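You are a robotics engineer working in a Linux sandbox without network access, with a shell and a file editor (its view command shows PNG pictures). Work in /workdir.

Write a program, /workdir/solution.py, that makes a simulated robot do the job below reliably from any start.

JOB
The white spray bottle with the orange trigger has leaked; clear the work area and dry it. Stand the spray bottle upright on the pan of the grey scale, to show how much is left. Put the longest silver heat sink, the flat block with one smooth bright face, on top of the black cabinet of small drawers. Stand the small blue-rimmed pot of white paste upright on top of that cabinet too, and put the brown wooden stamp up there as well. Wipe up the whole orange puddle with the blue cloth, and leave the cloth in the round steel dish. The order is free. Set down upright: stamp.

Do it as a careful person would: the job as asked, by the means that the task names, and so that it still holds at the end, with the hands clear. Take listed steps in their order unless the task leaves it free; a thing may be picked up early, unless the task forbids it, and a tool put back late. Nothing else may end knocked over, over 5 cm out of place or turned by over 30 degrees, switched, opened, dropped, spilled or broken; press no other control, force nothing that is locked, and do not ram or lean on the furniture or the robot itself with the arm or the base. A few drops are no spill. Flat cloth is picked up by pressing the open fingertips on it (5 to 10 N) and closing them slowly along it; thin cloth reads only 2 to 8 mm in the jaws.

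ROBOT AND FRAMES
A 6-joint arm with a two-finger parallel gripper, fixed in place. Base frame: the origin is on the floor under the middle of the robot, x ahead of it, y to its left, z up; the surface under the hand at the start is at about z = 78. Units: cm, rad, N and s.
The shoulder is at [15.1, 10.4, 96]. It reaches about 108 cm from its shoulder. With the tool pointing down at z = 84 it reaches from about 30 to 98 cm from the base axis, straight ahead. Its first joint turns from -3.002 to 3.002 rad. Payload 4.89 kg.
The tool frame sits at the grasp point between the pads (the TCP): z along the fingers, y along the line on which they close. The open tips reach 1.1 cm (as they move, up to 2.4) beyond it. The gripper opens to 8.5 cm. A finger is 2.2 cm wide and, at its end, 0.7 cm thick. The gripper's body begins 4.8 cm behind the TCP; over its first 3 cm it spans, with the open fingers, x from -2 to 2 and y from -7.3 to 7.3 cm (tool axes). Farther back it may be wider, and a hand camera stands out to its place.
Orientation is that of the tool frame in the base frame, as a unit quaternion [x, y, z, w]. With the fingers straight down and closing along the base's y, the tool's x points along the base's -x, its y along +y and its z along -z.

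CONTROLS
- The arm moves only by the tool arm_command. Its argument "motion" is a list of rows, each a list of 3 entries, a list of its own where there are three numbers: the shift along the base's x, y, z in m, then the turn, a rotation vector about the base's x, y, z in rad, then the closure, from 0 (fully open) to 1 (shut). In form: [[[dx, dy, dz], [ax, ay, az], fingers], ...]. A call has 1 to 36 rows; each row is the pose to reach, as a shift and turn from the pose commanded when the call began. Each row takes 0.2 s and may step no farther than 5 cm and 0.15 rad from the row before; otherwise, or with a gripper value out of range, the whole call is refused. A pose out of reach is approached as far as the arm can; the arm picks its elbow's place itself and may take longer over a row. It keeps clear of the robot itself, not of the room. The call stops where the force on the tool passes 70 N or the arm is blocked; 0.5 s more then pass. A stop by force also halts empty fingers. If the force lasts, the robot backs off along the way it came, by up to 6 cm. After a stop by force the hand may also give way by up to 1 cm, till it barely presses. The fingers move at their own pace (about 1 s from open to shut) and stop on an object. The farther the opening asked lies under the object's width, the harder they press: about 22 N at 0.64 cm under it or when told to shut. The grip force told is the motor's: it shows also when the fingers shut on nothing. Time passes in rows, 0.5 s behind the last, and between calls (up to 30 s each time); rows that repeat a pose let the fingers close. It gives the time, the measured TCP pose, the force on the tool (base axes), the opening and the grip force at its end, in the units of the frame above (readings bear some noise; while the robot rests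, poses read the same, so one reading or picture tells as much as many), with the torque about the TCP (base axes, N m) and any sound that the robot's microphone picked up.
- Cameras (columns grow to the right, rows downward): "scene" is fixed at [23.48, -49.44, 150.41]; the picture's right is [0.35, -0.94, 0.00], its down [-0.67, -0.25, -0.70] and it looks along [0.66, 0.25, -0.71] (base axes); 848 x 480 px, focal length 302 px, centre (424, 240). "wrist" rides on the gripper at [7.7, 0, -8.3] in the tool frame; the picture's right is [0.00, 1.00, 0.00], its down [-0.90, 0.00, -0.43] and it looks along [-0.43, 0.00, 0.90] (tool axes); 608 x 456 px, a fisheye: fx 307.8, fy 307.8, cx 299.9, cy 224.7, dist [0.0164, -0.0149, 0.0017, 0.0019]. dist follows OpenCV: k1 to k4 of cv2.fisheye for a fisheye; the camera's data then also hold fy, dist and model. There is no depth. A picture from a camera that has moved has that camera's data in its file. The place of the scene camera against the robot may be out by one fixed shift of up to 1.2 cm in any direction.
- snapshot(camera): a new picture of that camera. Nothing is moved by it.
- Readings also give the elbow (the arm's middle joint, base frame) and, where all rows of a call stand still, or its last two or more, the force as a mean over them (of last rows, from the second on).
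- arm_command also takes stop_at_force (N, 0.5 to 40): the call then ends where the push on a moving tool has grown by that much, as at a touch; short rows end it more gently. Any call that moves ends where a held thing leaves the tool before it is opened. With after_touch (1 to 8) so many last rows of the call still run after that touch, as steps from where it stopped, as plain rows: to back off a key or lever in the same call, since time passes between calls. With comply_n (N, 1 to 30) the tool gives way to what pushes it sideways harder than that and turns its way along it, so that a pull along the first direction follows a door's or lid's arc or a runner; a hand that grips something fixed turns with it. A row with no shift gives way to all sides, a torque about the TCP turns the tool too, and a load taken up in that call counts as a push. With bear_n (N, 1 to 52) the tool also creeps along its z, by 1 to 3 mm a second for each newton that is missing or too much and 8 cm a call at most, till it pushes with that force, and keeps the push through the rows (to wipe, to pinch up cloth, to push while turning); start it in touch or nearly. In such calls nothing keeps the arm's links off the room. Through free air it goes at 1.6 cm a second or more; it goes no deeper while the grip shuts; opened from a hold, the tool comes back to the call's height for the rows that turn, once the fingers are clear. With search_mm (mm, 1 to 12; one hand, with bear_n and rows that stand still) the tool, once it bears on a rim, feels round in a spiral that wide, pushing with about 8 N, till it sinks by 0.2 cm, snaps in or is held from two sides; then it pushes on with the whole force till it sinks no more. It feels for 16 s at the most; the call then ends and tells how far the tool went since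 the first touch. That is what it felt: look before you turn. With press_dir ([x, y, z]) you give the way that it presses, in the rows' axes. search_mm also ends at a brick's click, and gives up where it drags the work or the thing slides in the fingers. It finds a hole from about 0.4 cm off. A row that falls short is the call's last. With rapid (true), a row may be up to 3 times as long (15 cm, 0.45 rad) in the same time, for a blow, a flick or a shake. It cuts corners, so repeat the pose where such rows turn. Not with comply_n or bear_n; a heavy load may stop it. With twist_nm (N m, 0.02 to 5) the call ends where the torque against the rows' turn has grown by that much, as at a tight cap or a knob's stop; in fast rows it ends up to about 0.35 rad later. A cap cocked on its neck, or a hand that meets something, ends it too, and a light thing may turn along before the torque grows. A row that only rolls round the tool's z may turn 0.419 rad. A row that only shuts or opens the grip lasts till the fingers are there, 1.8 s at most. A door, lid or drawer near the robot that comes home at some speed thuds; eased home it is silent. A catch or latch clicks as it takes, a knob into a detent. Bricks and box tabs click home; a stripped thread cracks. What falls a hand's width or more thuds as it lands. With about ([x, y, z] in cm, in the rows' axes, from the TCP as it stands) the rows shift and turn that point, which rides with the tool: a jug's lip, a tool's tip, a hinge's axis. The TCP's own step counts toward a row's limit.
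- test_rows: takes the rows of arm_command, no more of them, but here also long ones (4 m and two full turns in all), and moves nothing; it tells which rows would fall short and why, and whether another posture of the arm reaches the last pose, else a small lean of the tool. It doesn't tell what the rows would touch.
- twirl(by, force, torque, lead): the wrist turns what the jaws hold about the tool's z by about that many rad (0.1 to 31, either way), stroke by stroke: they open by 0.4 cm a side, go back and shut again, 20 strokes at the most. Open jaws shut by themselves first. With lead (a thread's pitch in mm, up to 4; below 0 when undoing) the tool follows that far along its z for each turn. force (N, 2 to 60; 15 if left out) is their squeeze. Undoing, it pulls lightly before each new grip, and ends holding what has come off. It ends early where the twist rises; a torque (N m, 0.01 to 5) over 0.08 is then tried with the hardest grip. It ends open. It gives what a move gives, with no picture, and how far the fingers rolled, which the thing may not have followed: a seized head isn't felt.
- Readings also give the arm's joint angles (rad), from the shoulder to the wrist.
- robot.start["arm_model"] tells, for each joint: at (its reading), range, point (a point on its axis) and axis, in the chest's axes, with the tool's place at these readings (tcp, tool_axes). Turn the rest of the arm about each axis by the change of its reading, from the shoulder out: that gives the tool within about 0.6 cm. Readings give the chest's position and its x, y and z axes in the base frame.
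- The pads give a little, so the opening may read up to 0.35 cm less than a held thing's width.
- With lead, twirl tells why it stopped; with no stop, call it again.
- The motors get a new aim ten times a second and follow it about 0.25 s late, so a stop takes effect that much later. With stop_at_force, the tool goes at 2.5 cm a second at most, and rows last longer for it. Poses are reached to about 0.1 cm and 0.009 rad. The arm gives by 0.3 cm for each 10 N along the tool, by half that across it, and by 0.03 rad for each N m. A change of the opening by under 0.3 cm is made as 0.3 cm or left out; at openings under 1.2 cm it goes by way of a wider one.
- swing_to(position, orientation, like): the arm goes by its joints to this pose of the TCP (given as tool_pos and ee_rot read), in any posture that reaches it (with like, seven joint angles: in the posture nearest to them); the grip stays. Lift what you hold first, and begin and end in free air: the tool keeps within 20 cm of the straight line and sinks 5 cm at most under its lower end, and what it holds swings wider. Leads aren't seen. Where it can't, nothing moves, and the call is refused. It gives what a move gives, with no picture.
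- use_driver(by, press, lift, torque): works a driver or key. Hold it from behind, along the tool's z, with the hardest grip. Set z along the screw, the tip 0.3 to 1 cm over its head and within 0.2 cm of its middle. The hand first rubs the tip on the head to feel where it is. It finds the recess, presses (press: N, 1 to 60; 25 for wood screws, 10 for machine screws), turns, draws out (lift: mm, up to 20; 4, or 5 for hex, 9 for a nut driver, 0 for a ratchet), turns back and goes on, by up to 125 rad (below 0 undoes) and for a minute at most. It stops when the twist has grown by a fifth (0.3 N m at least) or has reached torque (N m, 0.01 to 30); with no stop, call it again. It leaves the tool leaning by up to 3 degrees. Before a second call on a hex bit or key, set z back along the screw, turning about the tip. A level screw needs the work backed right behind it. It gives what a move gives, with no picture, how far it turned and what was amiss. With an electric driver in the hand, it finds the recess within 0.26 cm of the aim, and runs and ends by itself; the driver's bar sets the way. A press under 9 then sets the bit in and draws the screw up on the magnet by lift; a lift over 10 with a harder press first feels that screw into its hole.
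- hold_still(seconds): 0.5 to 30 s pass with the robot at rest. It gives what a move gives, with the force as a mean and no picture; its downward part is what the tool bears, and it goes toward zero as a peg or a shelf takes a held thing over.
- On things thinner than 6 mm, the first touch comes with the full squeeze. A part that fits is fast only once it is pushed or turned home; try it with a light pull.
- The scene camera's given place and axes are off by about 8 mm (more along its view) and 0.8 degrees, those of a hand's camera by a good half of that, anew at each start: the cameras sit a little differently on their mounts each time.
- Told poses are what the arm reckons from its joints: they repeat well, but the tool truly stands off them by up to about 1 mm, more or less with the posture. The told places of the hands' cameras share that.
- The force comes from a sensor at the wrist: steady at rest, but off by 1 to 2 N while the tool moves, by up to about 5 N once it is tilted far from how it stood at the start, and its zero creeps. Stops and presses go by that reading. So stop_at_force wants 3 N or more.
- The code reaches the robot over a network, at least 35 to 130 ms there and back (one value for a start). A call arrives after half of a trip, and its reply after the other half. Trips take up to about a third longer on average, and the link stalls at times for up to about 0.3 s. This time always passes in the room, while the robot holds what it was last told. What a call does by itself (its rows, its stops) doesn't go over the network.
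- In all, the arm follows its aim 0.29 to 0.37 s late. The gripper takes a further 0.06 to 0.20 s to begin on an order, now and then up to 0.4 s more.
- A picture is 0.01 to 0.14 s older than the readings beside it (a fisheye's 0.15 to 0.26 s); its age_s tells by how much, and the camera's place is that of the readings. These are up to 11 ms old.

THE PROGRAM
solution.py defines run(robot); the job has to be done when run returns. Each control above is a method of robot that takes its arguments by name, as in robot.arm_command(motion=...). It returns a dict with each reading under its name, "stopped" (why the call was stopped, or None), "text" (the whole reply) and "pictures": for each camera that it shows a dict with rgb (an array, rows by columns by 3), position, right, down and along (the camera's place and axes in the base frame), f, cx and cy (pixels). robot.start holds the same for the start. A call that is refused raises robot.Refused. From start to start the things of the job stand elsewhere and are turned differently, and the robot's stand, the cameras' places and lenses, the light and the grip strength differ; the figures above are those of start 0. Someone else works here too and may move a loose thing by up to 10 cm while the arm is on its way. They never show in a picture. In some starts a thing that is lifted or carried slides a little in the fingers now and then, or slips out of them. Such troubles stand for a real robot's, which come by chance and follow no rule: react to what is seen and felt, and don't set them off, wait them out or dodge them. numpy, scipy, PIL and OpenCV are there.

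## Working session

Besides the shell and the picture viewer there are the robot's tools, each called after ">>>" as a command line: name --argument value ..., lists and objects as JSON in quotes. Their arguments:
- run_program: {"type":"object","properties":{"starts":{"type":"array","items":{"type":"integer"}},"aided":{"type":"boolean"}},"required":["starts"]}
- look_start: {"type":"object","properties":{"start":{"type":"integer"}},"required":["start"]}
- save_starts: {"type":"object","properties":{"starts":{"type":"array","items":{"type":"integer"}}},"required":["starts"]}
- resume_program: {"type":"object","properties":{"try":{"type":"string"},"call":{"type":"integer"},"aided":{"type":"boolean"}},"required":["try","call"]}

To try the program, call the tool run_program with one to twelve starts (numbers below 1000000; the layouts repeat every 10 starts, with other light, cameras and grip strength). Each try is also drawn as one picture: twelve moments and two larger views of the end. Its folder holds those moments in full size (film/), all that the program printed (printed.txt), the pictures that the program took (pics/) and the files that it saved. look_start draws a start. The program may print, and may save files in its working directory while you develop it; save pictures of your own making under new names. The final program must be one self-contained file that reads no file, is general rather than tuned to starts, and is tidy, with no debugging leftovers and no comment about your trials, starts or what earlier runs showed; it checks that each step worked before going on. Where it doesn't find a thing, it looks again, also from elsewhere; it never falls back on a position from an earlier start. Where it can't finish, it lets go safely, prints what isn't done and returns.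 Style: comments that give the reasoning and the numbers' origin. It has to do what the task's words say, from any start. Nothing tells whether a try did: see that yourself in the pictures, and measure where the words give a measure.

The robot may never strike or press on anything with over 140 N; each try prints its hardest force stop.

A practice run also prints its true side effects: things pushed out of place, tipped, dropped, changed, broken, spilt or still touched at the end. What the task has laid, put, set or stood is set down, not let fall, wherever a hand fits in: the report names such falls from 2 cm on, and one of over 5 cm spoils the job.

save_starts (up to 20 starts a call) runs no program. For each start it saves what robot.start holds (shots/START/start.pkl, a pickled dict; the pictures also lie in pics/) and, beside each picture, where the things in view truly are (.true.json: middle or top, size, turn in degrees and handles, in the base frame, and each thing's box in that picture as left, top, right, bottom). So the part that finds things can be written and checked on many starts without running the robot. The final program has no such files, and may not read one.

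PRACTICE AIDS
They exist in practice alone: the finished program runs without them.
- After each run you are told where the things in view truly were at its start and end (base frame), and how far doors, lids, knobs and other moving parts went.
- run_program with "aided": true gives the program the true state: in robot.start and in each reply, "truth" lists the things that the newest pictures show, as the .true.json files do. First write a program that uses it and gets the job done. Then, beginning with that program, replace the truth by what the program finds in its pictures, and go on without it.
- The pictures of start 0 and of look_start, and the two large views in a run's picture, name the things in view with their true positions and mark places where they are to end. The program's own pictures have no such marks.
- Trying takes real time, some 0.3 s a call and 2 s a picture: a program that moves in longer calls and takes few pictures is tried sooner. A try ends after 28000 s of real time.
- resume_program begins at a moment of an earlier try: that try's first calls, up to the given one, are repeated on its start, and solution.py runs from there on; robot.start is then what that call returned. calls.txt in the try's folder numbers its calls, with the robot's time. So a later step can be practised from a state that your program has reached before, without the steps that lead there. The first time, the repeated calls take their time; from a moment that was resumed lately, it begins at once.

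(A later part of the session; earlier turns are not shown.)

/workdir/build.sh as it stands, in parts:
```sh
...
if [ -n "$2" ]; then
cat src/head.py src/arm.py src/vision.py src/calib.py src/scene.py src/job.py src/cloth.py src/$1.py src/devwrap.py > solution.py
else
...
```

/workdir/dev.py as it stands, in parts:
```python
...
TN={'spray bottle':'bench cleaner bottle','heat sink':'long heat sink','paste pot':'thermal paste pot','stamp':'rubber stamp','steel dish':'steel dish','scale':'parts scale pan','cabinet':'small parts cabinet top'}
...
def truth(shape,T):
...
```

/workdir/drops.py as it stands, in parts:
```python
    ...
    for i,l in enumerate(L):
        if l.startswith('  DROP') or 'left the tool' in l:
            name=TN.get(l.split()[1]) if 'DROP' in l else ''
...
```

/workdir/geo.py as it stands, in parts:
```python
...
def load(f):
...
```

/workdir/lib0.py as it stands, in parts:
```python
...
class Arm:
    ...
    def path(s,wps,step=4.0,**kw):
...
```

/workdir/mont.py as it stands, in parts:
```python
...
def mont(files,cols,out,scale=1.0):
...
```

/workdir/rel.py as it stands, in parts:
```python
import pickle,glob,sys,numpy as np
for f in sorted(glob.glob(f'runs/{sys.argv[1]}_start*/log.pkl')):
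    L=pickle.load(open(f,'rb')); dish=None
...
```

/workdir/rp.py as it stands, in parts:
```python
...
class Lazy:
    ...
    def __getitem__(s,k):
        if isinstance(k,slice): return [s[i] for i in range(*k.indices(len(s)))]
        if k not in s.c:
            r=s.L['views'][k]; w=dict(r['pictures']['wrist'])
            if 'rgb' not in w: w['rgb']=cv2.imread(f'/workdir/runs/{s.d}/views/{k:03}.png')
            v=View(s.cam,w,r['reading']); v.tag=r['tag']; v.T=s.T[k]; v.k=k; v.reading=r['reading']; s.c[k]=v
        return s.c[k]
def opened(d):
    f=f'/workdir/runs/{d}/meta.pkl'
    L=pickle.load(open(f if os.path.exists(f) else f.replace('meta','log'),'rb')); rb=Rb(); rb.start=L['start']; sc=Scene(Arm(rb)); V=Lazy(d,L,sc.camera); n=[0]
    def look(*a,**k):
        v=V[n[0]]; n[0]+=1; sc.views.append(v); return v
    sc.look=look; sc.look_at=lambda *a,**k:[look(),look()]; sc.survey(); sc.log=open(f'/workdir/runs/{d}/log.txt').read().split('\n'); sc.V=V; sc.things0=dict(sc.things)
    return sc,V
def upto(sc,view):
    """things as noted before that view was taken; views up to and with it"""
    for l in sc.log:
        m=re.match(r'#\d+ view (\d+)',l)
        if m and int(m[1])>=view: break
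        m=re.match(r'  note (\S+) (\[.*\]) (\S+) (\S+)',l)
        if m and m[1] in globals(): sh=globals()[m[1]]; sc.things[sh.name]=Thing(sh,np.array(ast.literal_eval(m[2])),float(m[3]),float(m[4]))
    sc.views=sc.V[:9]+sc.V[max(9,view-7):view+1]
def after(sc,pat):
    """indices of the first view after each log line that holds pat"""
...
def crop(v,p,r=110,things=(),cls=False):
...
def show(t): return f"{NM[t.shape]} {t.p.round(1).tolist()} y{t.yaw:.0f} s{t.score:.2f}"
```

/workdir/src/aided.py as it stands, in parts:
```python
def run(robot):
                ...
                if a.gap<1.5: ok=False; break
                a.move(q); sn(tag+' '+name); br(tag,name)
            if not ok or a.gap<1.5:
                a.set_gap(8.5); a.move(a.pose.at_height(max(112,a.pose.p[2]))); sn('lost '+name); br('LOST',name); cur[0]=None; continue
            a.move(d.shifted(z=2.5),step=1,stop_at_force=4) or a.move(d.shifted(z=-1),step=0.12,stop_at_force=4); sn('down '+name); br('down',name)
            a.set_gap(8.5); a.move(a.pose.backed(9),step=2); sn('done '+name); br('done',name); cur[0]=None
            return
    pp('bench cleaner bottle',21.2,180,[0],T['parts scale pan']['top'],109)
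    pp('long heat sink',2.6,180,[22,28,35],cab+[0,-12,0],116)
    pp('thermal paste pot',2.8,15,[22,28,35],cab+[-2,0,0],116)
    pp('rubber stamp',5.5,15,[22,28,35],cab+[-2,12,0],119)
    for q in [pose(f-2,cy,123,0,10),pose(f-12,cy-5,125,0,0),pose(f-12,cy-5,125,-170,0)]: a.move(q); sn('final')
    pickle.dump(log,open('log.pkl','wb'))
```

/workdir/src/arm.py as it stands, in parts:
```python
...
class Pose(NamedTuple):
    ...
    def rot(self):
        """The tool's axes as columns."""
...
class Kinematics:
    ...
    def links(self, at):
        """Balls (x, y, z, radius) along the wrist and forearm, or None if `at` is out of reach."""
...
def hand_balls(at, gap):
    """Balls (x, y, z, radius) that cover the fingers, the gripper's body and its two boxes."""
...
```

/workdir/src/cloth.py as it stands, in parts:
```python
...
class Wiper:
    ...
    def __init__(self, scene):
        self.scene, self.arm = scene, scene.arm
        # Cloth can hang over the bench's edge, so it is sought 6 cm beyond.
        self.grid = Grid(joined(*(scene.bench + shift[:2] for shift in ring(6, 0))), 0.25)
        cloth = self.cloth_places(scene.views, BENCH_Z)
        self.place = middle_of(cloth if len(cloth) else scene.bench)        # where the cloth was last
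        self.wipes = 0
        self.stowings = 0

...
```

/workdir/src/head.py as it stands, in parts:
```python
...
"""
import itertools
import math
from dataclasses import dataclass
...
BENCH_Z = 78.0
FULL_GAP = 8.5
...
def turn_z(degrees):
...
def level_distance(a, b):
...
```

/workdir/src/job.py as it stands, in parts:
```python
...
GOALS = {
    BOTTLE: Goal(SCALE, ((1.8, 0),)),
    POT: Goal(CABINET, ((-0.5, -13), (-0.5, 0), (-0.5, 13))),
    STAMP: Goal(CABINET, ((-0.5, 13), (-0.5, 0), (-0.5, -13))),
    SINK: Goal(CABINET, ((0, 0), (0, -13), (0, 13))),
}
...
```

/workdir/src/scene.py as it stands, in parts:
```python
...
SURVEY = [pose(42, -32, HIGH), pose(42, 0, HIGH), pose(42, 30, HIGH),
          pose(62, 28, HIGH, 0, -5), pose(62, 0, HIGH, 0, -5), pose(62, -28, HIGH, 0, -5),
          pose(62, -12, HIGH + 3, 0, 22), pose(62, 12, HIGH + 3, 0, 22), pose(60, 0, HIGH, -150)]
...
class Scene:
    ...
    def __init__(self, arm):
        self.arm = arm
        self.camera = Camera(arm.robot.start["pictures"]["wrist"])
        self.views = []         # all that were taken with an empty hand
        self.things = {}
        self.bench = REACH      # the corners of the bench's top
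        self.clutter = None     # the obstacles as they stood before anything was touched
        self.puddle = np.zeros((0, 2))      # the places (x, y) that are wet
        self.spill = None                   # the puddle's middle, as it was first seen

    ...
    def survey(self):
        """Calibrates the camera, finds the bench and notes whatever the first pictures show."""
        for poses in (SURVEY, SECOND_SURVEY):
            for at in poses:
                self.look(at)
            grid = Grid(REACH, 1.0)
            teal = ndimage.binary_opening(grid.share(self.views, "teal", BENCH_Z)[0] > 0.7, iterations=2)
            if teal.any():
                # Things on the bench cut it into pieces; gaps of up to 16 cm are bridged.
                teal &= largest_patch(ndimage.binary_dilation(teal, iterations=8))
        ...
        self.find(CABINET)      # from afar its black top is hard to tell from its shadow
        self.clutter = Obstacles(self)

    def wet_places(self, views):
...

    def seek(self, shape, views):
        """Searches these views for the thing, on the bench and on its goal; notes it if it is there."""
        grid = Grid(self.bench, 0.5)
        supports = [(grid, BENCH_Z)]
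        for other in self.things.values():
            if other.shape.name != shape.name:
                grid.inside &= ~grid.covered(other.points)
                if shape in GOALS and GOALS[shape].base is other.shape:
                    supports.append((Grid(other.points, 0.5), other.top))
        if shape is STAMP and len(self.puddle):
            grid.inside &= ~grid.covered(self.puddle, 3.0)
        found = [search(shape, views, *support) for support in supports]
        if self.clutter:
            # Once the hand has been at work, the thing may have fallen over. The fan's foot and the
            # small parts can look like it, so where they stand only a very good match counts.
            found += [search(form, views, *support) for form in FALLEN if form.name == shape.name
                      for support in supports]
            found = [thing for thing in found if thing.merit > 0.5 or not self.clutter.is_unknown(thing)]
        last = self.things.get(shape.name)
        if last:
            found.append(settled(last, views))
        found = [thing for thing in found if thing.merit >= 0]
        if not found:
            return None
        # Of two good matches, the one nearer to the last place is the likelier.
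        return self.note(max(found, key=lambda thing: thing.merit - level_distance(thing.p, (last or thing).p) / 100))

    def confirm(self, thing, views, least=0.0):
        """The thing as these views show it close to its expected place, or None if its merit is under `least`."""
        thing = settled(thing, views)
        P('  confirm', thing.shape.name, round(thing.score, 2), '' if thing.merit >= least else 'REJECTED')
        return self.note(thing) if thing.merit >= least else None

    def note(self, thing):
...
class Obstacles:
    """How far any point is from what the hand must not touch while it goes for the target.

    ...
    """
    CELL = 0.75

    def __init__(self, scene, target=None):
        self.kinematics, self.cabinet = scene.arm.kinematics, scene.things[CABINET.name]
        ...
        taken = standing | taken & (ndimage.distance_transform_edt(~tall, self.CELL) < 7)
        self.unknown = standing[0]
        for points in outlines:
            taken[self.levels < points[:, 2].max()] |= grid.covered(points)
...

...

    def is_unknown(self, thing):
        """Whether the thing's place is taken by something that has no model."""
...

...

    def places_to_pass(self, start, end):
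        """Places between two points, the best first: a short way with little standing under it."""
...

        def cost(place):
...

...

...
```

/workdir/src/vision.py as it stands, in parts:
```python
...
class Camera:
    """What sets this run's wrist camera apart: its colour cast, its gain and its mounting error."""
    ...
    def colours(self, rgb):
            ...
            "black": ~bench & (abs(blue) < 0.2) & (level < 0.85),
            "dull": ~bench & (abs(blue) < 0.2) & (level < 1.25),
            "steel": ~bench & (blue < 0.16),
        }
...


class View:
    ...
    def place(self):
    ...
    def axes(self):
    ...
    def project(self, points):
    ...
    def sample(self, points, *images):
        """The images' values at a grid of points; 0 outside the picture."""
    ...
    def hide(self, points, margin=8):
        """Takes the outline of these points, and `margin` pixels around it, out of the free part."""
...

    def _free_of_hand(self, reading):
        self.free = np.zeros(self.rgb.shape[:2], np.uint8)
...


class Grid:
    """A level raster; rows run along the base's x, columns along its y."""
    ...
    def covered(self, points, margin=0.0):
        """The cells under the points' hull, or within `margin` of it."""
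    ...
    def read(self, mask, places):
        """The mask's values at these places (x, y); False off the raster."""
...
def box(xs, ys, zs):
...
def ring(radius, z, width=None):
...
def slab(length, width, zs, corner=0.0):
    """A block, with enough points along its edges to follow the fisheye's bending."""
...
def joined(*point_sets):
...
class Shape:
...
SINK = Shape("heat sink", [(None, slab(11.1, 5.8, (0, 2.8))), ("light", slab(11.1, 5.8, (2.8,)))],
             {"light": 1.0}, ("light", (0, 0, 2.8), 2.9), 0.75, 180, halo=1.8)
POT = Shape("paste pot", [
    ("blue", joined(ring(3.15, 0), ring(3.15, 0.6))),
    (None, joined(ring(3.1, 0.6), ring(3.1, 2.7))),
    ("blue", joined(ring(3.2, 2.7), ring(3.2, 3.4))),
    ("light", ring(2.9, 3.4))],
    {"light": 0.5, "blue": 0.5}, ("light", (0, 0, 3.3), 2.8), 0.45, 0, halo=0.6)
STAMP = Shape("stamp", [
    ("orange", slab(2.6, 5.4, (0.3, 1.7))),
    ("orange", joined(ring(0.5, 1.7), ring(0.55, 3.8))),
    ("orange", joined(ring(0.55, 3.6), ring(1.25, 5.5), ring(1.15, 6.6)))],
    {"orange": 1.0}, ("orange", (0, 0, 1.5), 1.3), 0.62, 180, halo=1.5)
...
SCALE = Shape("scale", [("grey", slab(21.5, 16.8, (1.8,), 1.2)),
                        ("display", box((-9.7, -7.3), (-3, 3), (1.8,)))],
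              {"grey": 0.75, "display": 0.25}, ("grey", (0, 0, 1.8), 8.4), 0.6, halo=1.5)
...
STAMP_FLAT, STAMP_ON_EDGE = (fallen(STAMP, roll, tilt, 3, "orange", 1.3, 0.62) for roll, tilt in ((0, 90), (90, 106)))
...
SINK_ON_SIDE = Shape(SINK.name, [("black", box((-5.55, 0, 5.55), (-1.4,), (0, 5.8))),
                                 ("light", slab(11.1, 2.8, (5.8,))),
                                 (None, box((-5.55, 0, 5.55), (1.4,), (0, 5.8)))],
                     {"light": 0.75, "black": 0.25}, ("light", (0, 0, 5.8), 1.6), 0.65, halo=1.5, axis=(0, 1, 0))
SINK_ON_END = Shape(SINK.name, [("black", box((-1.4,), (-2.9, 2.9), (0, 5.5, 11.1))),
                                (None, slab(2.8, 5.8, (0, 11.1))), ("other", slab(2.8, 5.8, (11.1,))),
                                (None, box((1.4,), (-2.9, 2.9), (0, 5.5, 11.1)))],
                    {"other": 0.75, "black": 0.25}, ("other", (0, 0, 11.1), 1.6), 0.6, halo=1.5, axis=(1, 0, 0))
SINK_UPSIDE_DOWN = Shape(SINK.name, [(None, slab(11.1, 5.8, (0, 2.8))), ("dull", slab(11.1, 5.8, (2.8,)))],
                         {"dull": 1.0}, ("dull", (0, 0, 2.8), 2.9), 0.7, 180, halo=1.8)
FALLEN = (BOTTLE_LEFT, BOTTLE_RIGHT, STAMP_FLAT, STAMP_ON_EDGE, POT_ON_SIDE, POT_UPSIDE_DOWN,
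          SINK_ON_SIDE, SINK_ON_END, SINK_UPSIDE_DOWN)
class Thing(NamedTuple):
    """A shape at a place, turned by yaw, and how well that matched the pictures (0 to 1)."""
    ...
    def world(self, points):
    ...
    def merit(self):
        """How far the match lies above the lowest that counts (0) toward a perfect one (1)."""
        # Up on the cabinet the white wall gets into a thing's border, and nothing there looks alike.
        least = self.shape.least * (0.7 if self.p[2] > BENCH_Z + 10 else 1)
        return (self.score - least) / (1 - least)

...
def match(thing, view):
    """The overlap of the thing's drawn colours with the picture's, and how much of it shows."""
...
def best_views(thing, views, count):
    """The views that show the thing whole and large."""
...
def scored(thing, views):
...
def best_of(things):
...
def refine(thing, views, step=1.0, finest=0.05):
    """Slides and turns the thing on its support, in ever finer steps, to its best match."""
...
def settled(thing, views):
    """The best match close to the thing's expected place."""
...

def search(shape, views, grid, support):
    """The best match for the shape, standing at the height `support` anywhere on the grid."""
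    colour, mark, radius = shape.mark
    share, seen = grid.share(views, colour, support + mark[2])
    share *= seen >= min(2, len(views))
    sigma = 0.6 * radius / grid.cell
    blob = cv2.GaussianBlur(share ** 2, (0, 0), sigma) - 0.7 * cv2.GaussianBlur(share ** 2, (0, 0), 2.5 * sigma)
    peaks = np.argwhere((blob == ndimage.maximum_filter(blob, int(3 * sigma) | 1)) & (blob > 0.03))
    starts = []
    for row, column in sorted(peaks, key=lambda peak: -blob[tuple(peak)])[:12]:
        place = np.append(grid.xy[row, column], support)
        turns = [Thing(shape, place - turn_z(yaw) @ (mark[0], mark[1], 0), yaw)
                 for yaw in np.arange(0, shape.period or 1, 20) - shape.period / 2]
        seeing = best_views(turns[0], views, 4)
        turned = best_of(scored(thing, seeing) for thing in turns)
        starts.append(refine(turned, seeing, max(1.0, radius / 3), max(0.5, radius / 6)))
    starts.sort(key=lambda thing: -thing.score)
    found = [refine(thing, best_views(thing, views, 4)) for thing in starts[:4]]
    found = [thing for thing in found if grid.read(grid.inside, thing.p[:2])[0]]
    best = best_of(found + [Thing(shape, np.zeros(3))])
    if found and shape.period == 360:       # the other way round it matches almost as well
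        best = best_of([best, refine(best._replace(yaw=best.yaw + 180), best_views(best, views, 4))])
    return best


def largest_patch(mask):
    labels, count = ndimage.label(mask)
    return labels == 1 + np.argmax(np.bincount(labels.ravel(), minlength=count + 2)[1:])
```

View /workdir/v/a.png

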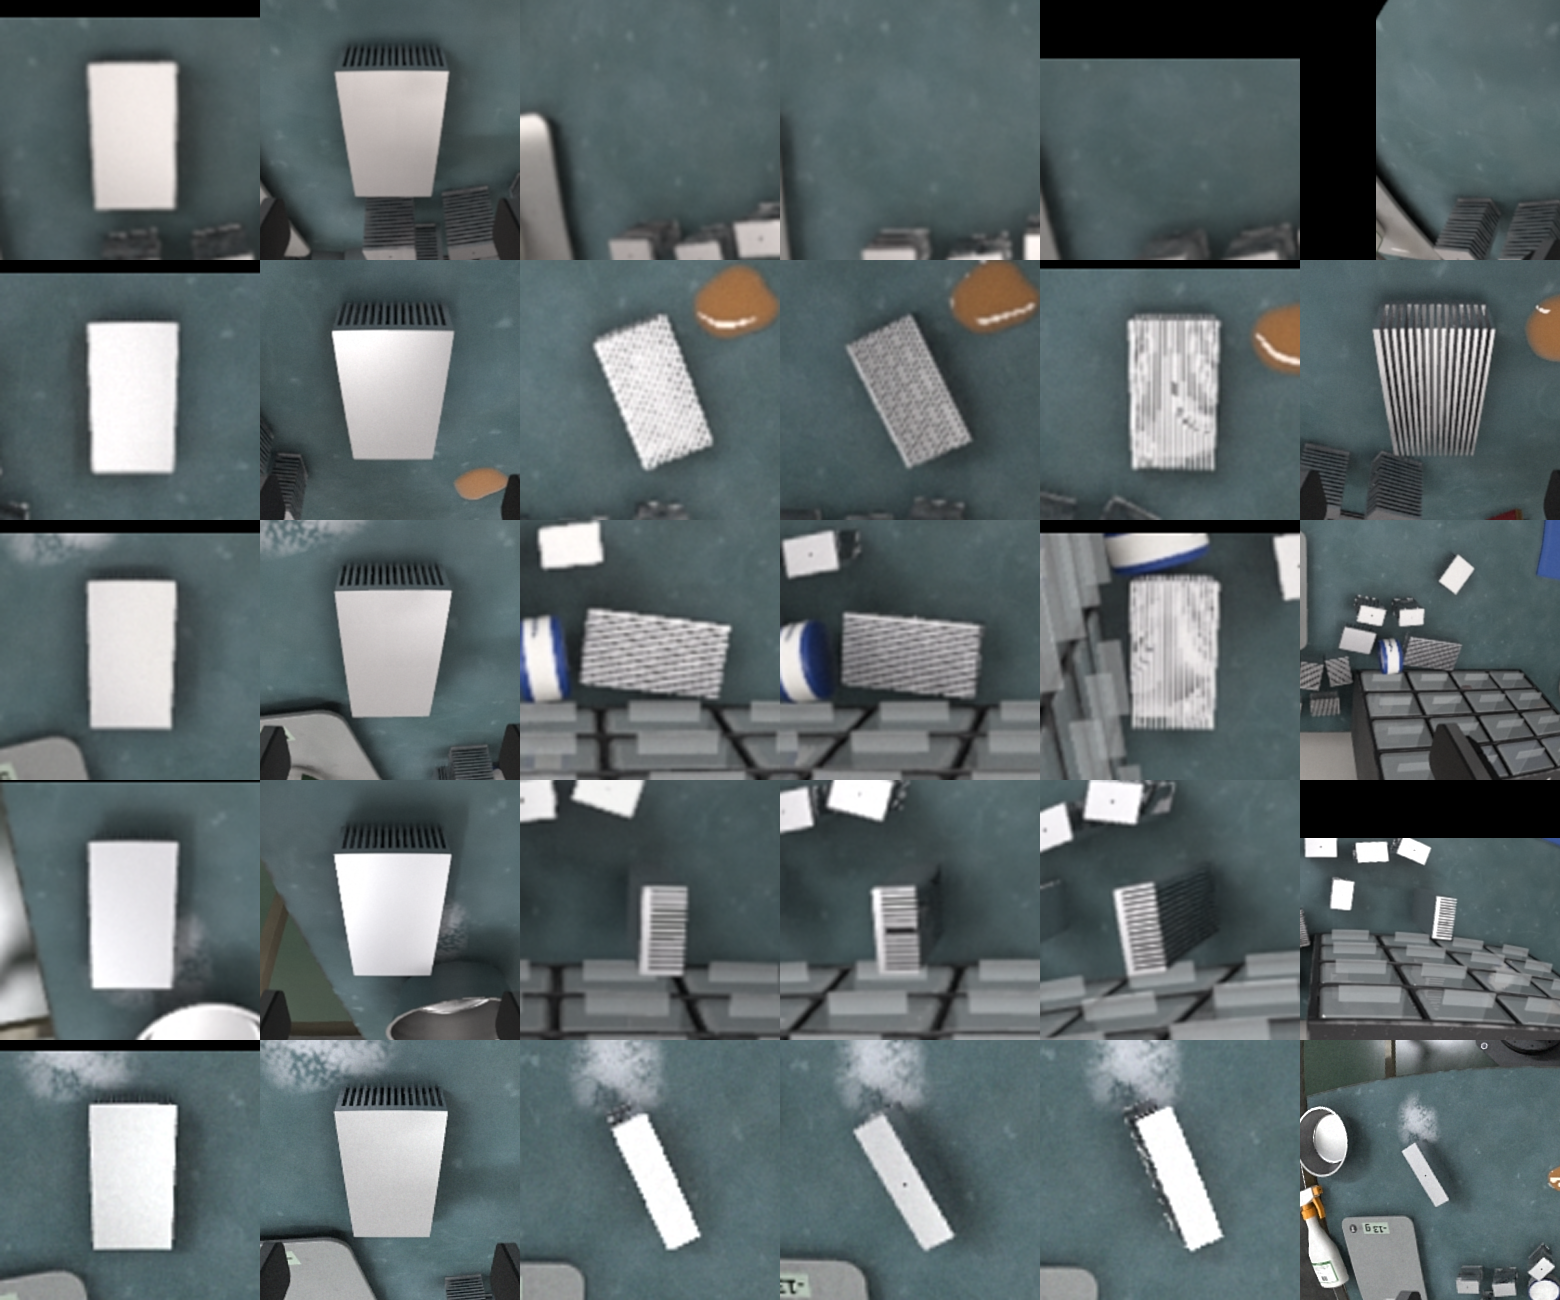

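```bash
cd /workdir && f=runs/019_start8/log.txt; n=$(grep -n 'FAILED paste' $f | cut -d: -f1); head -$n $f | grep -v 'view \|look_at' | tail -12 | cut -c1-150; echo ....; n=$(grep -n 'FAILED stamp' $f | cut -d: -f1); head -$n $f | grep -v 'view \|look_at' | tail -12 | cut -c1-150; cat > t22.py <<'E'
from rp import *
ims=[]
z=lambda im:cv2.resize(im,(260,260),interpolation=cv2.INTER_CUBIC)
for d,pat,sh in (('019_start8','FAILED paste',POT),('019_start8','FAILED stamp',STAMP),('019_start3','FAILED paste',POT)):
    sc,V=opened(d); k=after(sc,pat)[0]; upto(sc,k); t=sc.things[sh.name]; c=V[k-1].T[TN[sh.name]]; print(d,k,show(t),c, [V[j].tag[:8] for j in range(k-6,k)])
    ims+=[z(crop(V[j],c['centre'],70 if V[j].place[2]>115 else 150,[t] if j%2 else [])) for j in range(k-6,k)]
for d,pat,sh in (('019_start7','DROP paste',POT),('019_start7','DROP stamp',STAMP)):
    sc,V=opened(d); k=after(sc,pat)[-1]; c=V[k+1].T[TN[sh.name]]; print(d,k,c)
    ims+=[z(crop(V[j],c['centre'],70,cls=cl)) for j in (k,k+1,k+5) for cl in (0,1)]
mont(ims,6,'v/a.png')
E
python3 t22.py | cut -c1-300
```

```text
#266 448s travel<pick<deliver [68.4, 6.4, 123.0] Fz -0.7 gap 8.53  
  confirm paste pot 0.81 
  note POT [69.5, 2.7, 78.0] 0 0.81
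#269 452s travel<pick<deliver [68.6, 6.2, 88.8] Fz -0.1 gap 8.53  
  TRUE white resistor [88.7, 2.1, 86.9] -> [86.5, 2.1, 86.9] yaw -90.0 tilt 0 
  TRUE white resistor [86.5, 2.1, 86.9] -> [88.7, 2.1, 86.9] yaw -90.0 tilt 0 
  confirm paste pot 0.82 
  note POT [69.5, 2.8, 78.0] 0 0.82
#272 457s pick<deliver [69.1, 4.6, 84.4] Fz 0.0 gap 8.56 STOP stopped in row 13: the force on the tool changed by as much as was asked; the commanded 
#273 459s pick<deliver [68.5, 6.4, 88.8] Fz -0.8 gap 8.53  
  note POT [69.4, 2.7, 78.0] 0 0.78
  FAILED paste pot 12 attempts didn't get it there
....
  note STAMP_FLAT [73.0, 6.6, 78.0] 156 0.84
#537 980s travel<pick<bring_up [66.0, 9.8, 123.0] Fz -0.8 gap 8.53  
  confirm stamp 0.87 
  note STAMP_FLAT [73.0, 6.6, 78.0] 155 0.87
#540 984s travel<pick<bring_up [66.1, 9.8, 89.0] Fz -0.7 gap 8.53  
  confirm stamp 0.81 
  note STAMP_FLAT [73.1, 6.6, 78.0] 155 0.81
#543 990s pick<bring_up [69.2, 8.4, 82.6] Fz -0.9 gap 8.53 STOP stopped in row 18: the force on the tool changed by as much as was asked; the commande
#544 992s pick<bring_up [66.2, 9.9, 89.0] Fz -0.8 gap 8.53  
  note STAMP_FLAT [73.1, 6.6, 78.0] 157 0.85
  note STAMP_FLAT [73.0, 6.6, 78.0] 157 0.84
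  FAILED stamp 12 attempts didn't get it there
019_start8 81 POT [69.4, 2.7, 78.0] y0 s0.78 {'name': 'thermal paste pot', 'centre': [69.5, 2.8, 79.7], 'size': [6.4, 6.4, 3.4], 'yaw': -10.0, 'tilt': 0, 'foot_top_z': [78.0, 81.4]} ['look_at<', 'look_at<', 'pick<del', 'pick<del', 'look_at<', 'look_at<']
019_start8 161 STAMP_FLAT [73.0, 6.6, 78.0] y157 s0.84 {'name': 'rubber stamp', 'centre': [72.6, 6.9, 79.3], 'size': [5.4, 2.6, 6.6], 'yaw': -114.0, 'tilt': 91, 'foot_top_z': [77.9, 80.6]} ['pick<bri', 'pick<bri', 'look_at<', 'look_at<', 'look_at<', 'look_at<']
019_start3 108 POT [75.4, -14.4, 78.0] y0 s0.53 {'name': 'thermal paste pot', 'centre': [75.2, -14.3, 81.4], 'size': [6.4, 6.4, 3.4], 'yaw': -159.0, 'tilt': 51, 'foot_top_z': [76.8, 85.9]} ['look_at<', 'look_at<', 'pick<del', 'pick<del', 'look_at<', 'look_at<']
019_start7 47 {'name': 'thermal paste pot', 'centre': [69.9, -12.2, 81.2], 'size': [6.4, 6.4, 3.4], 'yaw': -26.0, 'tilt': 90, 'foot_top_z': [76.9, 85.5]}
019_start7 67 {'name': 'rubber stamp', 'centre': [67.8, 39.5, 79.3], 'size': [5.4, 2.6, 6.6], 'yaw': 55.0, 'tilt': 91, 'foot_top_z': [77.9, 80.6]}
```

View /workdir/v/a.png

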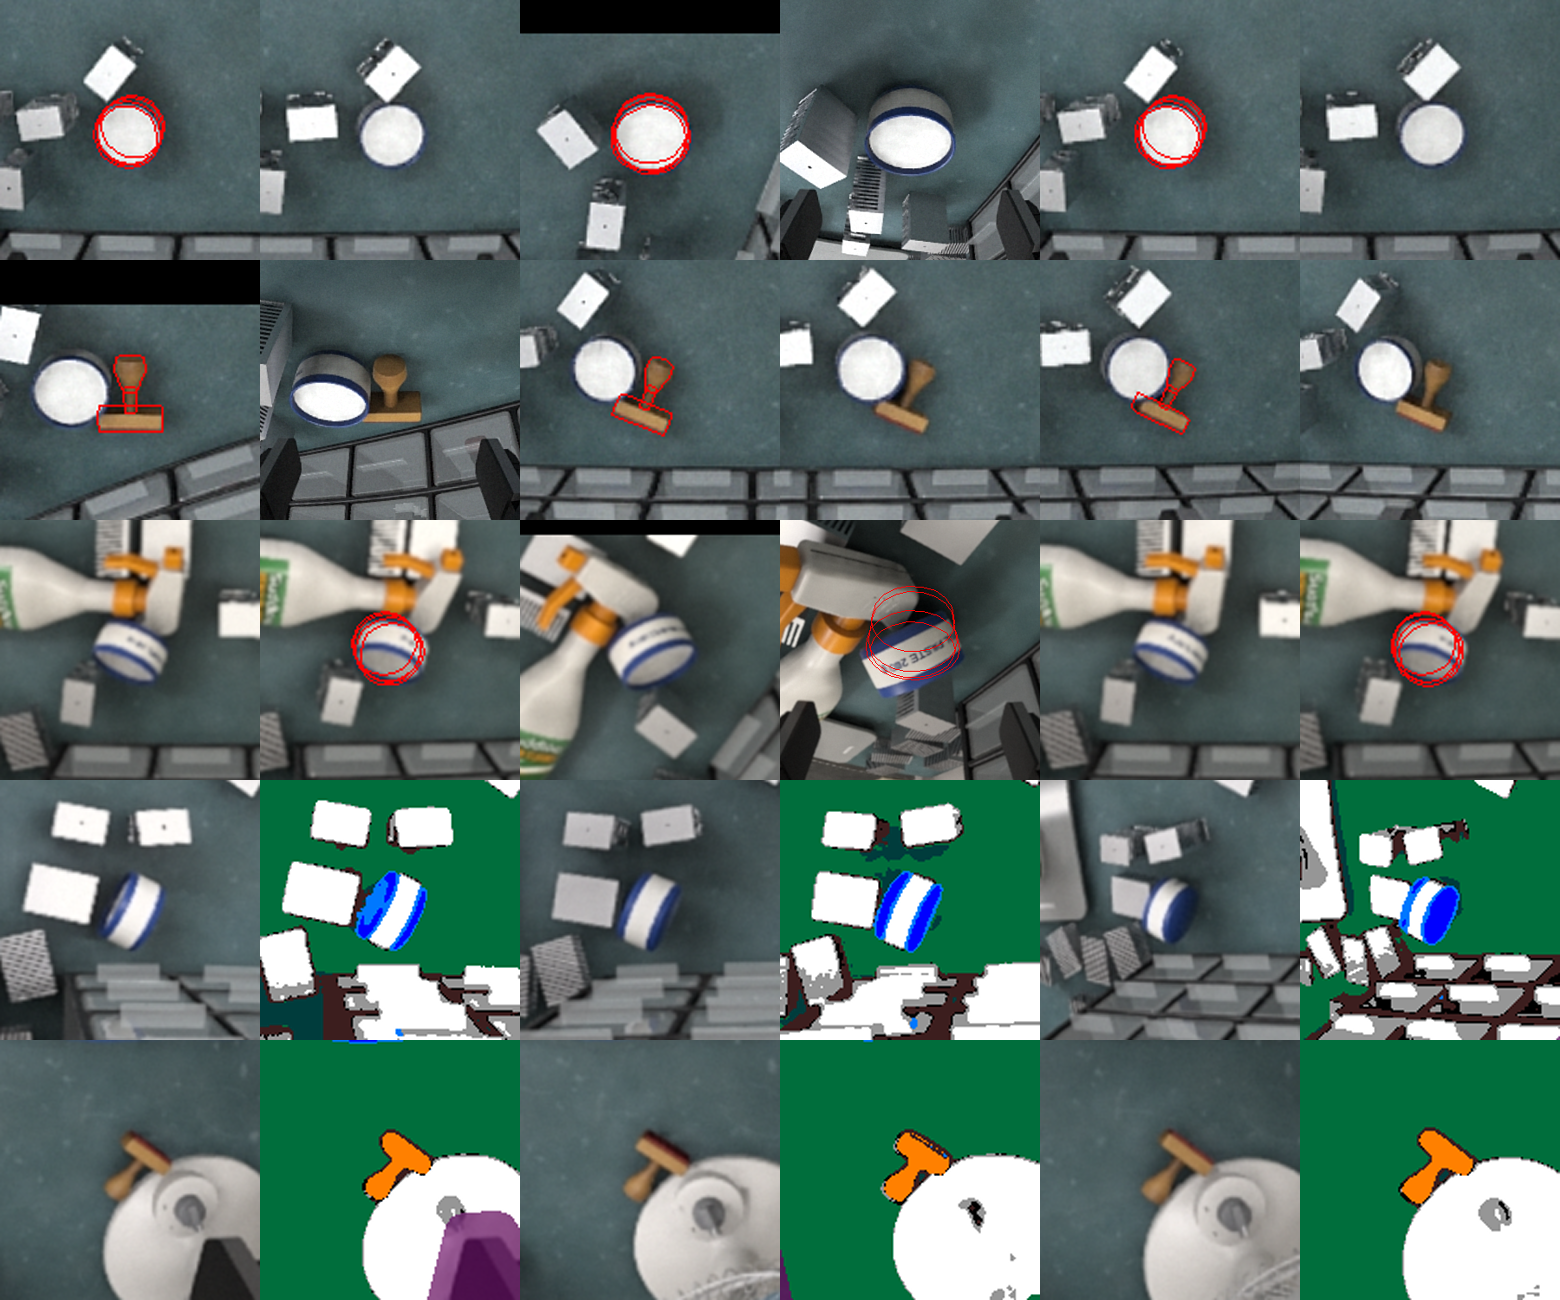

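```bash
cd /workdir && ls runs/*/log.pkl | tr '\n' ' ' | sed 's/runs\///g; s/\/log.pkl//g'; echo; cat > t23.py <<'E'
from rp import *
import glob
def rough(rgb):
    g=np.log(rgb.sum(2,dtype=np.float32)+6); g=cv2.GaussianBlur(g,(0,0),0.6)
    return cv2.blur(abs(g-cv2.GaussianBlur(g,(0,0),2.0)),(5,5))
for d in sorted(glob.glob('runs/019_*/meta.pkl'))+sorted(glob.glob('runs/017_*/log.pkl'))[:10]:
    d=d.split('/')[1]; f=f'runs/{d}/meta.pkl'; L=pickle.load(open(f if os.path.exists(f) else f.replace('meta','log'),'rb')); cam=Camera(L['start']['pictures']['wrist']); V=Lazy(d,L,cam); R={}
    for k in range(len(V)):
        t={t['name']:t for t in L['views'][k]['truth']}.get('long heat sink')
        if not t or t['tilt'] not in (0,180) or (k>12 and k%2 and d<'019'): continue
        v=V[k]; th=truth(SINK,v.T); px=v.project(th.world(box(np.linspace(-3.5,3.5,8),np.linspace(-1.3,1.3,4),(2.8,)))).round().astype(int)
        if (px<0).any() or (px>=(608,456)).any() or not v.free[px[:,1],px[:,0]].all(): continue
        dist=np.linalg.norm(v.place-th.p)
        if dist>62: continue
        R.setdefault((t['tilt'],'near' if dist<33 else 'far'),[]).append(np.median(rough(v.rgb)[px[:,1],px[:,0]])*1000); V.c.clear()
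    print(d,{k:np.percentile(v,[0,50,90,100]).round().astype(int).tolist() for k,v in sorted(R.items())})
E
python3 t23.py
```

```text
002_start0 003_start0 008_start10 008_start2 008_start3 008_start4 008_start5 008_start6 008_start7 008_start8 008_start9 009_start13 010_start12 010_start14 010_start16 010_start17 010_start18 010_start19 010_start20 010_start21 010_start22 010_start24 013_start12 013_start17 013_start20 013_start25 013_start26 013_start29 014_start0 014_start1 014_start10 014_start13 014_start3 014_start4 014_start6 014_start8 015_start0 015_start6 016_start0 017_start30 017_start31 017_start32 017_start33 017_start34 017_start35 017_start36 017_start37 017_start38 017_start39 018_start0 018_start1 018_start10 018_start12 018_start13 018_start16 018_start2 018_start3 018_start5 018_start6 018_start7 018_start9 
019_start0 {(0, 'far'): [1, 2, 2, 18], (0, 'near'): [2, 2, 2, 2]}
019_start3 {(0, 'far'): [1, 2, 3, 14], (0, 'near'): [2, 2, 3, 3]}
019_start4 {(0, 'far'): [1, 1, 2, 56], (0, 'near'): [1, 2, 2, 2]}
019_start5 {(0, 'far'): [1, 3, 3, 8], (0, 'near'): [3, 3, 3, 3], (180, 'far'): [16, 31, 39, 64], (180, 'near'): [241, 254, 265, 270]}
019_start7 {(0, 'far'): [1, 2, 2, 13], (0, 'near'): [2, 2, 2, 3], (180, 'far'): [23, 36, 71, 126]}
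019_start8 {(0, 'far'): [2, 4, 5, 10], (0, 'near'): [4, 5, 5, 5]}
017_start30 {(0, 'far'): [1, 2, 9, 29], (0, 'near'): [2, 3, 3, 3]}
017_start31 {(0, 'far'): [2, 4, 15, 24], (0, 'near'): [4, 4, 5, 5]}
017_start32 {(0, 'far'): [4, 5, 6, 6], (0, 'near'): [5, 6, 6, 6]}
017_start33 {(0, 'far'): [4, 4, 6, 6], (0, 'near'): [4, 4, 5, 5]}
017_start34 {(0, 'far'): [2, 2, 3, 5], (0, 'near'): [2, 2, 2, 3]}
017_start35 {(0, 'far'): [1, 2, 2, 2], (0, 'near'): [1, 2, 2, 2]}
017_start36 {(0, 'far'): [1, 1, 1, 2], (0, 'near'): [1, 1, 1, 1]}
017_start37 {(0, 'far'): [1, 3, 10, 26], (0, 'near'): [3, 3, 4, 4]}
017_start38 {(0, 'far'): [1, 1, 3, 3], (0, 'near'): [2, 2, 2, 2]}
017_start39 {(0, 'far'): [3, 4, 4, 5], (0, 'near'): [4, 4, 4, 4]}
```

```bash
cd /workdir && cat edit.py && cp -r src v/src_020 && cat > e30.py <<'E'
from edit import *
import re
def rep(f,a,b):
    s=open('src/'+f).read(); assert s.count(a)==1,(f,a,s.count(a)); open('src/'+f,'w').write(s.replace(a,b))
def span(f,a,b,new):
    s=open('src/'+f).read(); i=s.index(a); j=s.index(b,i); open('src/'+f,'w').write(s[:i]+new+s[j:])
rep('head.py','import itertools\n','import copy\nimport itertools\n')
# ---- vision
rep('vision.py','''            "dull": ~bench & (abs(blue) < 0.2) & (level < 1.25),\n''','')
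rep('vision.py','''    def _free_of_hand(self, reading):''','''    def without(self, things):
        """A copy in which these things are hidden."""
        view = copy.copy(self)
        view.free = self.free.copy()
        for thing in things:
            view.hide(thing.points, 3)
        return view

    def _free_of_hand(self, reading):''')
span('vision.py','SINK_UPSIDE_DOWN = ','FALLEN = ','''SINK_UPSIDE_DOWN = Shape(SINK.name, [(None, slab(11.1, 5.8, (0, 2.8))), ("steel", slab(11.1, 5.8, (2.8,)))],
                         {"steel": 1.0}, ("steel", (0, 0, 2.8), 2.9), 0.7, 180, halo=1.2)
''')
rep('vision.py','''        # Up on the cabinet the white wall gets into a thing's border, and nothing there looks alike.
        least = self.shape.least * (0.7 if self.p[2] > BENCH_Z + 10 else 1)
''','''        # Up on the cabinet the white wall gets into the border of what stands there.
        least = self.shape.least * (0.7 if self.p[2] > BENCH_Z + 10 and self.shape not in FALLEN else 1)
''')
rep('vision.py','''def search(shape, views, grid, support):''','''def shows_fins(sink, views):
    """Whether the flat sink lies fins up. They are as bright as its face, but finely striped."""
    stripes = []
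    for view in best_views(sink, views, 3):
        image = cv2.GaussianBlur(np.log(view.rgb.sum(2, dtype=np.float32) + 6), (0, 0), 0.6)
        contrast = cv2.blur(abs(image - cv2.GaussianBlur(image, (0, 0), 2)), (5, 5))
        middle = sink.world(box(np.linspace(-3.5, 3.5, 8), np.linspace(-1, 1, 3), (2.8,)))
        stripes.append(np.median(view.sample(middle[None], contrast)))
    return np.median(stripes) > 0.012       # the camera's grain makes half of that, the fins twice as much


def search(shape, views, grid, support):''')
# ---- scene
rep('scene.py','''        self.clutter = None     # the obstacles as they stood before anything was touched
''','''        self.untouched = []     # the first views, without the things that are to be moved
''')
rep('scene.py','''        self.clutter = Obstacles(self)
''','''        movable = [thing for thing in self.things.values() if thing.shape in GOALS]
        self.untouched = [view.without(movable) for view in self.views]

    def look_over(self):
        """Replaces all views by a new survey, for when things may have been pushed."""
        self.views = []
        for at in SURVEY:
            self.look(at)
''')
span('scene.py','    def seek(self','    def confirm(','''    def seek(self, shape, views):
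        """Searches these views for the thing, wherever it could be; notes it if it is there."""
        # Once the hand has been at work, the thing may have fallen over, also half off the bench.
        forms = [shape] + [form for form in FALLEN if form.name == shape.name and self.untouched]
        grid = Grid(widened(self.bench, 6 if len(forms) > 1 else 0), 0.5)
        supports = [(grid, BENCH_Z)]
        for other in self.things.values():
            if other.shape.name != shape.name:
                grid.inside &= ~grid.covered(other.points)
                if shape in GOALS and other.shape in (GOALS[shape].base, SCALE):
                    supports.append((Grid(other.points, 0.5), other.top))
        if shape is STAMP and len(self.puddle):
            grid.inside &= ~grid.covered(self.puddle, 3.0)
        found = [thing for form in forms for support in supports for thing in search(form, views, *support)]
        last = self.things.get(shape.name)
        if last:
            found.append(settled(last, views))
        found = [thing for thing in found if thing.merit >= 0 and (shape not in GOALS or self.credible(thing, views))]
        if not found:
            return None
        # Of two good matches, the one nearer to the last place is the likelier.
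        return self.note(max(found, key=lambda thing: thing.merit - level_distance(thing.p, (last or thing).p) / 100))

    def credible(self, thing, views):
        """Whether a match is seen whole, and isn't something that has stood there all along."""
        if max(match(thing, view)[1] for view in views) < 0.85:
            return False
        if thing.shape in (SINK, SINK_UPSIDE_DOWN) and shows_fins(thing, views) == (thing.shape is SINK):
            return False
        return scored(thing, best_views(thing, self.untouched, 4)).score < 0.75 * thing.score

''')
span('vision.py','def search(','def largest_patch','''def search(shape, views, grid, support):
    """The few best matches for the shape, standing at the height `support` anywhere on the grid."""
    colour, mark, radius = shape.mark
    share, seen = grid.share(views, colour, support + mark[2])
    share *= seen >= min(2, len(views))
    sigma = 0.6 * radius / grid.cell
    blob = cv2.GaussianBlur(share ** 2, (0, 0), sigma) - 0.7 * cv2.GaussianBlur(share ** 2, (0, 0), 2.5 * sigma)
    peaks = np.argwhere((blob == ndimage.maximum_filter(blob, int(3 * sigma) | 1)) & (blob > 0.03))
    starts = []
    for row, column in sorted(peaks, key=lambda peak: -blob[tuple(peak)])[:16]:
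        place = np.append(grid.xy[row, column], support)
        turns = [Thing(shape, place - turn_z(yaw) @ (mark[0], mark[1], 0), yaw)
                 for yaw in np.arange(0, shape.period or 1, 20) - shape.period / 2]
        seeing = best_views(turns[0], views, 4)
        turned = best_of(scored(thing, seeing) for thing in turns)
        starts.append(refine(turned, seeing, max(1.0, radius / 3), max(0.5, radius / 6)))
    starts = sorted(starts, key=lambda thing: -thing.score)[:4]
    if shape.period == 360:         # the other way round it matches almost as well
        starts += [thing._replace(yaw=thing.yaw + 180) for thing in starts[:2]]
    found = [refine(thing, best_views(thing, views, 4)) for thing in starts]
    return [thing for thing in found if grid.read(grid.inside, thing.p[:2])[0]]


def widened(outline, margin):
    return joined(*(outline + shift[:2] for shift in ring(margin, 0)))


''')
rep('cloth.py','Grid(joined(*(scene.bench + shift[:2] for shift in ring(6, 0))), 0.25)','Grid(widened(scene.bench, 6), 0.25)')
rep('scene.py','''        self.unknown = standing[0]\n''','')
span('scene.py','    def is_unknown','    def places_to_pass','''    def room_to_things(self, balls):
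        """For each ball (x, y, z, radius), the room between it and the nearest taken cell."""
        index = np.column_stack([balls[:, 2] - self.levels[0], balls[:, :2] - self.grid.low]) / self.CELL
        inner = np.clip(index, 0, np.array(self.distance.shape) - 1)
        beyond = np.linalg.norm(index - inner, axis=1) * self.CELL
        return np.hypot(ndimage.map_coordinates(self.distance, inner.T, order=1), beyond) - balls[:, 3]

    def room_to_furniture(self, balls):
        """For each ball, the room between it and the cabinet, the wall or the bench."""
        x, y, z = ((balls[:, :3] - self.cabinet.p) @ turn_z(self.cabinet.yaw)).T
        cabinet = np.linalg.norm(np.maximum([-8.8 - x, abs(y) - 19.4, z - 30], 0), axis=0)
        # The wall is right behind the cabinet. From 26 cm above it, hooks stand out as far as its middle.
        hooks = np.hypot(np.maximum(-x, 0), np.maximum(30 + 26 - z, 0))
        bench = np.where(balls[:, 3] > 1, z, np.inf)        # only the fingertips belong close to it
        return np.min([cabinet, 9 - x, hooks, bench], axis=0) - balls[:, 3]

    def crowding(self, path, load=None, gap=FULL_GAP):
        """A cost of these poses: 0 with 2.5 cm of room all round, and TOUCH with none.

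        It is infinite if they are out of reach or run into the furniture. The taken cells are only
        an outer bound of the things, so they merely cost. `load` holds balls in the tool's axes.
        """
        balls = [self.kinematics.links(at) for at in path]
        if any(links is None for links in balls):
            return math.inf
        balls += [hand_balls(at, gap) for at in path]
        if load is not None:
            balls += [np.column_stack([at.p + load[:, :3] @ at.rot.T, load[:, 3]]) for at in path]
        balls = np.vstack(balls)
        room = self.room_to_furniture(balls)
        if room.min() < -0.3:       # the balls are that much larger than the hand
            return math.inf
        room = np.minimum(room, self.room_to_things(balls))
        return 3 * max(0, 1 - room.min()) + 0.3 * max(0, 2.5 - room.min()) + 0.1 * np.maximum(1 - room, 0).sum()

''')
rep('scene.py','    CELL = 0.75\n','    CELL = 0.75\n    TOUCH = 3.75\n')
E
python3 e30.py && cat > t24.py <<'E'
from rp import *
import glob,sys
def ok(t,c):
    tilt=c['tilt']; sh=t.shape
    up=tilt<20
    if level_distance(t.p,c['centre'])>3: return 'WRONG'
    if up!=(sh in GOALS): return 'FORM'
    if sh.name==SINK.name and not up and sh is not (SINK_UPSIDE_DOWN if tilt>160 else SINK_ON_END if c['centre'][2]>82.5 else SINK_ON_SIDE): return 'FORM'
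    if sh.name==STAMP.name and not up and sh is not (STAMP_ON_EDGE if tilt>98 else STAMP_FLAT): return 'form'
    return 'ok'
for d in sys.argv[1:]:
    sc,V=opened(d); done=set()
    for k in sorted(set(after(sc,'DROP')+after(sc,'left the tool')+after(sc,'set_down<bring_up'))):
        if k+1>=len(V) or not V[k].tag.startswith('look_at'): continue
        name=None
        for l in sc.log:
            m=re.match(r'#\d+ view (\d+)',l)
            if m and int(m[1])>=k: break
            if l.startswith('  confirm') and 'scale' not in l: name=' '.join(l.split()[1:-1]).replace(' 0.','#').split('#')[0]
        sh={s.name:s for s in GOALS}[name]; upto(sc,k); sc.things[name]=sc.things[name]._replace(p=np.append(V[k].place[:2]+(17,10),78))
        c=V[k+1].T[TN[name]]; t0=time.time(); t=sc.seek(sh,V[k:k+2]); r=ok(t,c) if t else 'NONE'
        if r!='ok' or c['tilt']>20: print(d[4:],k,r,name,c['centre'],c['tilt'],'->',show(t) if t else '',f'{time.time()-t0:.0f}s')
E
(python3 t24.py 019_start0 019_start3 019_start4 > /tmp/a.txt 2>&1 & python3 t24.py 019_start5 019_start7 019_start8 > /tmp/b.txt 2>&1; wait; cat /tmp/a.txt /tmp/b.txt | sed 's/, /,/g')
```

```text
def sub(f,*pairs):
    s=open(f).read()
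    for a,b in pairs:
        assert a in s,(f,a)
        s=s.replace(a,b)
    open(f,'w').write(s)
def between(f,a,b,new):
    s=open(f).read(); i=s.index(a); j=s.index(b,i) if b else len(s)
    open(f,'w').write(s[:i]+new+s[j:])
start0 44 ok stamp [80.3,6.5,79.3] 91 -> STAMP_FLAT [80.7,6.4,78.0] y171 s0.65 1s
start0 54 ok stamp [66.5,8.4,80.1] 106 -> STAMP_ON_EDGE [66.1,8.5,78.0] y-9 s0.86 1s
start0 60 ok stamp [66.9,16.7,80.1] 106 -> STAMP_ON_EDGE [66.5,16.7,78.0] y0 s0.87 1s
start0 66 ok stamp [60.9,9.2,80.1] 106 -> STAMP_ON_EDGE [60.6,9.2,78.0] y-2 s0.85 1s
start0 72 ok stamp [61.0,10.0,80.1] 106 -> STAMP_ON_EDGE [60.6,10.0,78.0] y-1 s0.85 1s
start0 78 ok stamp [44.5,-4.3,80.1] 106 -> STAMP_ON_EDGE [44.2,-4.3,78.0] y-2 s0.85 0s
start0 97 WRONG heat sink [61.9,-10.6,79.4] 0 -> SINK_UPSIDE_DOWN [67.0,6.4,78.0] y-1 s0.89 2s
start3 23 NONE spray bottle [72.2,-20.7,82.0] 90 ->  2s
start3 52 FORM paste pot [75.2,-14.3,81.4] 51 -> POT [75.3,-14.5,78.0] y0 s0.57 1s
start3 112 ok stamp [98.6,11.0,109.3] 91 -> STAMP_FLAT [98.2,11.1,108.0] y-15 s0.84 1s
start4 38 ok stamp [74.4,8.3,80.1] 106 -> STAMP_ON_EDGE [74.3,7.9,78.0] y68 s0.87 0s
start4 44 ok stamp [64.0,2.6,80.1] 106 -> STAMP_ON_EDGE [64.1,2.3,78.0] y92 s0.81 1s
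start4 67 NONE heat sink [80.6,-0.7,83.5] 90 ->  2s
start5 15 ok spray bottle [46.0,-20.7,80.2] 95 -> BOTTLE_LEFT [46.8,-20.4,78.0] y135 s0.74 2s
start5 21 ok spray bottle [45.7,-12.6,80.2] 95 -> BOTTLE_LEFT [46.3,-12.0,78.0] y122 s0.74 1s
start5 54 ok stamp [77.9,29.9,79.3] 91 -> STAMP_FLAT [77.3,29.5,78.0] y55 s0.68 0s
start5 60 ok stamp [71.9,12.7,79.3] 91 -> STAMP_FLAT [71.5,12.4,78.0] y59 s0.66 0s
start5 75 ok heat sink [59.2,-9.7,79.4] 180 -> SINK_UPSIDE_DOWN [59.1,-9.7,78.0] y23 s0.96 2s
start7 15 NONE spray bottle [46.9,-42.9,81.4] 91 ->  2s
start7 27 ok spray bottle [52.6,-7.6,80.2] 95 -> BOTTLE_RIGHT [51.7,-8.1,78.0] y122 s0.71 2s
start7 47 ok paste pot [69.9,-12.2,81.2] 90 -> POT_ON_SIDE [69.8,-12.3,78.0] y-112 s0.68 1s
start7 67 ok stamp [67.8,39.5,79.3] 91 -> STAMP_FLAT [67.5,39.6,78.0] y-34 s0.83 0s
start7 87 ok heat sink [71.1,-3.5,79.4] 180 -> SINK_UPSIDE_DOWN [71.1,-3.5,78.0] y85 s0.88 2s
start8 15 ok spray bottle [58.3,-46.1,80.2] 93 -> BOTTLE_RIGHT [58.5,-46.6,78.0] y-168 s0.69 2s
start8 85 NONE stamp [39.8,26.9,79.8] 91 ->  0s
start8 103 ok stamp [72.4,6.9,79.3] 91 -> STAMP_FLAT [72.9,6.7,78.0] y153 s0.87 0s
start8 169 NONE heat sink [45.3,-17.3,80.9] 90 ->  2s
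```

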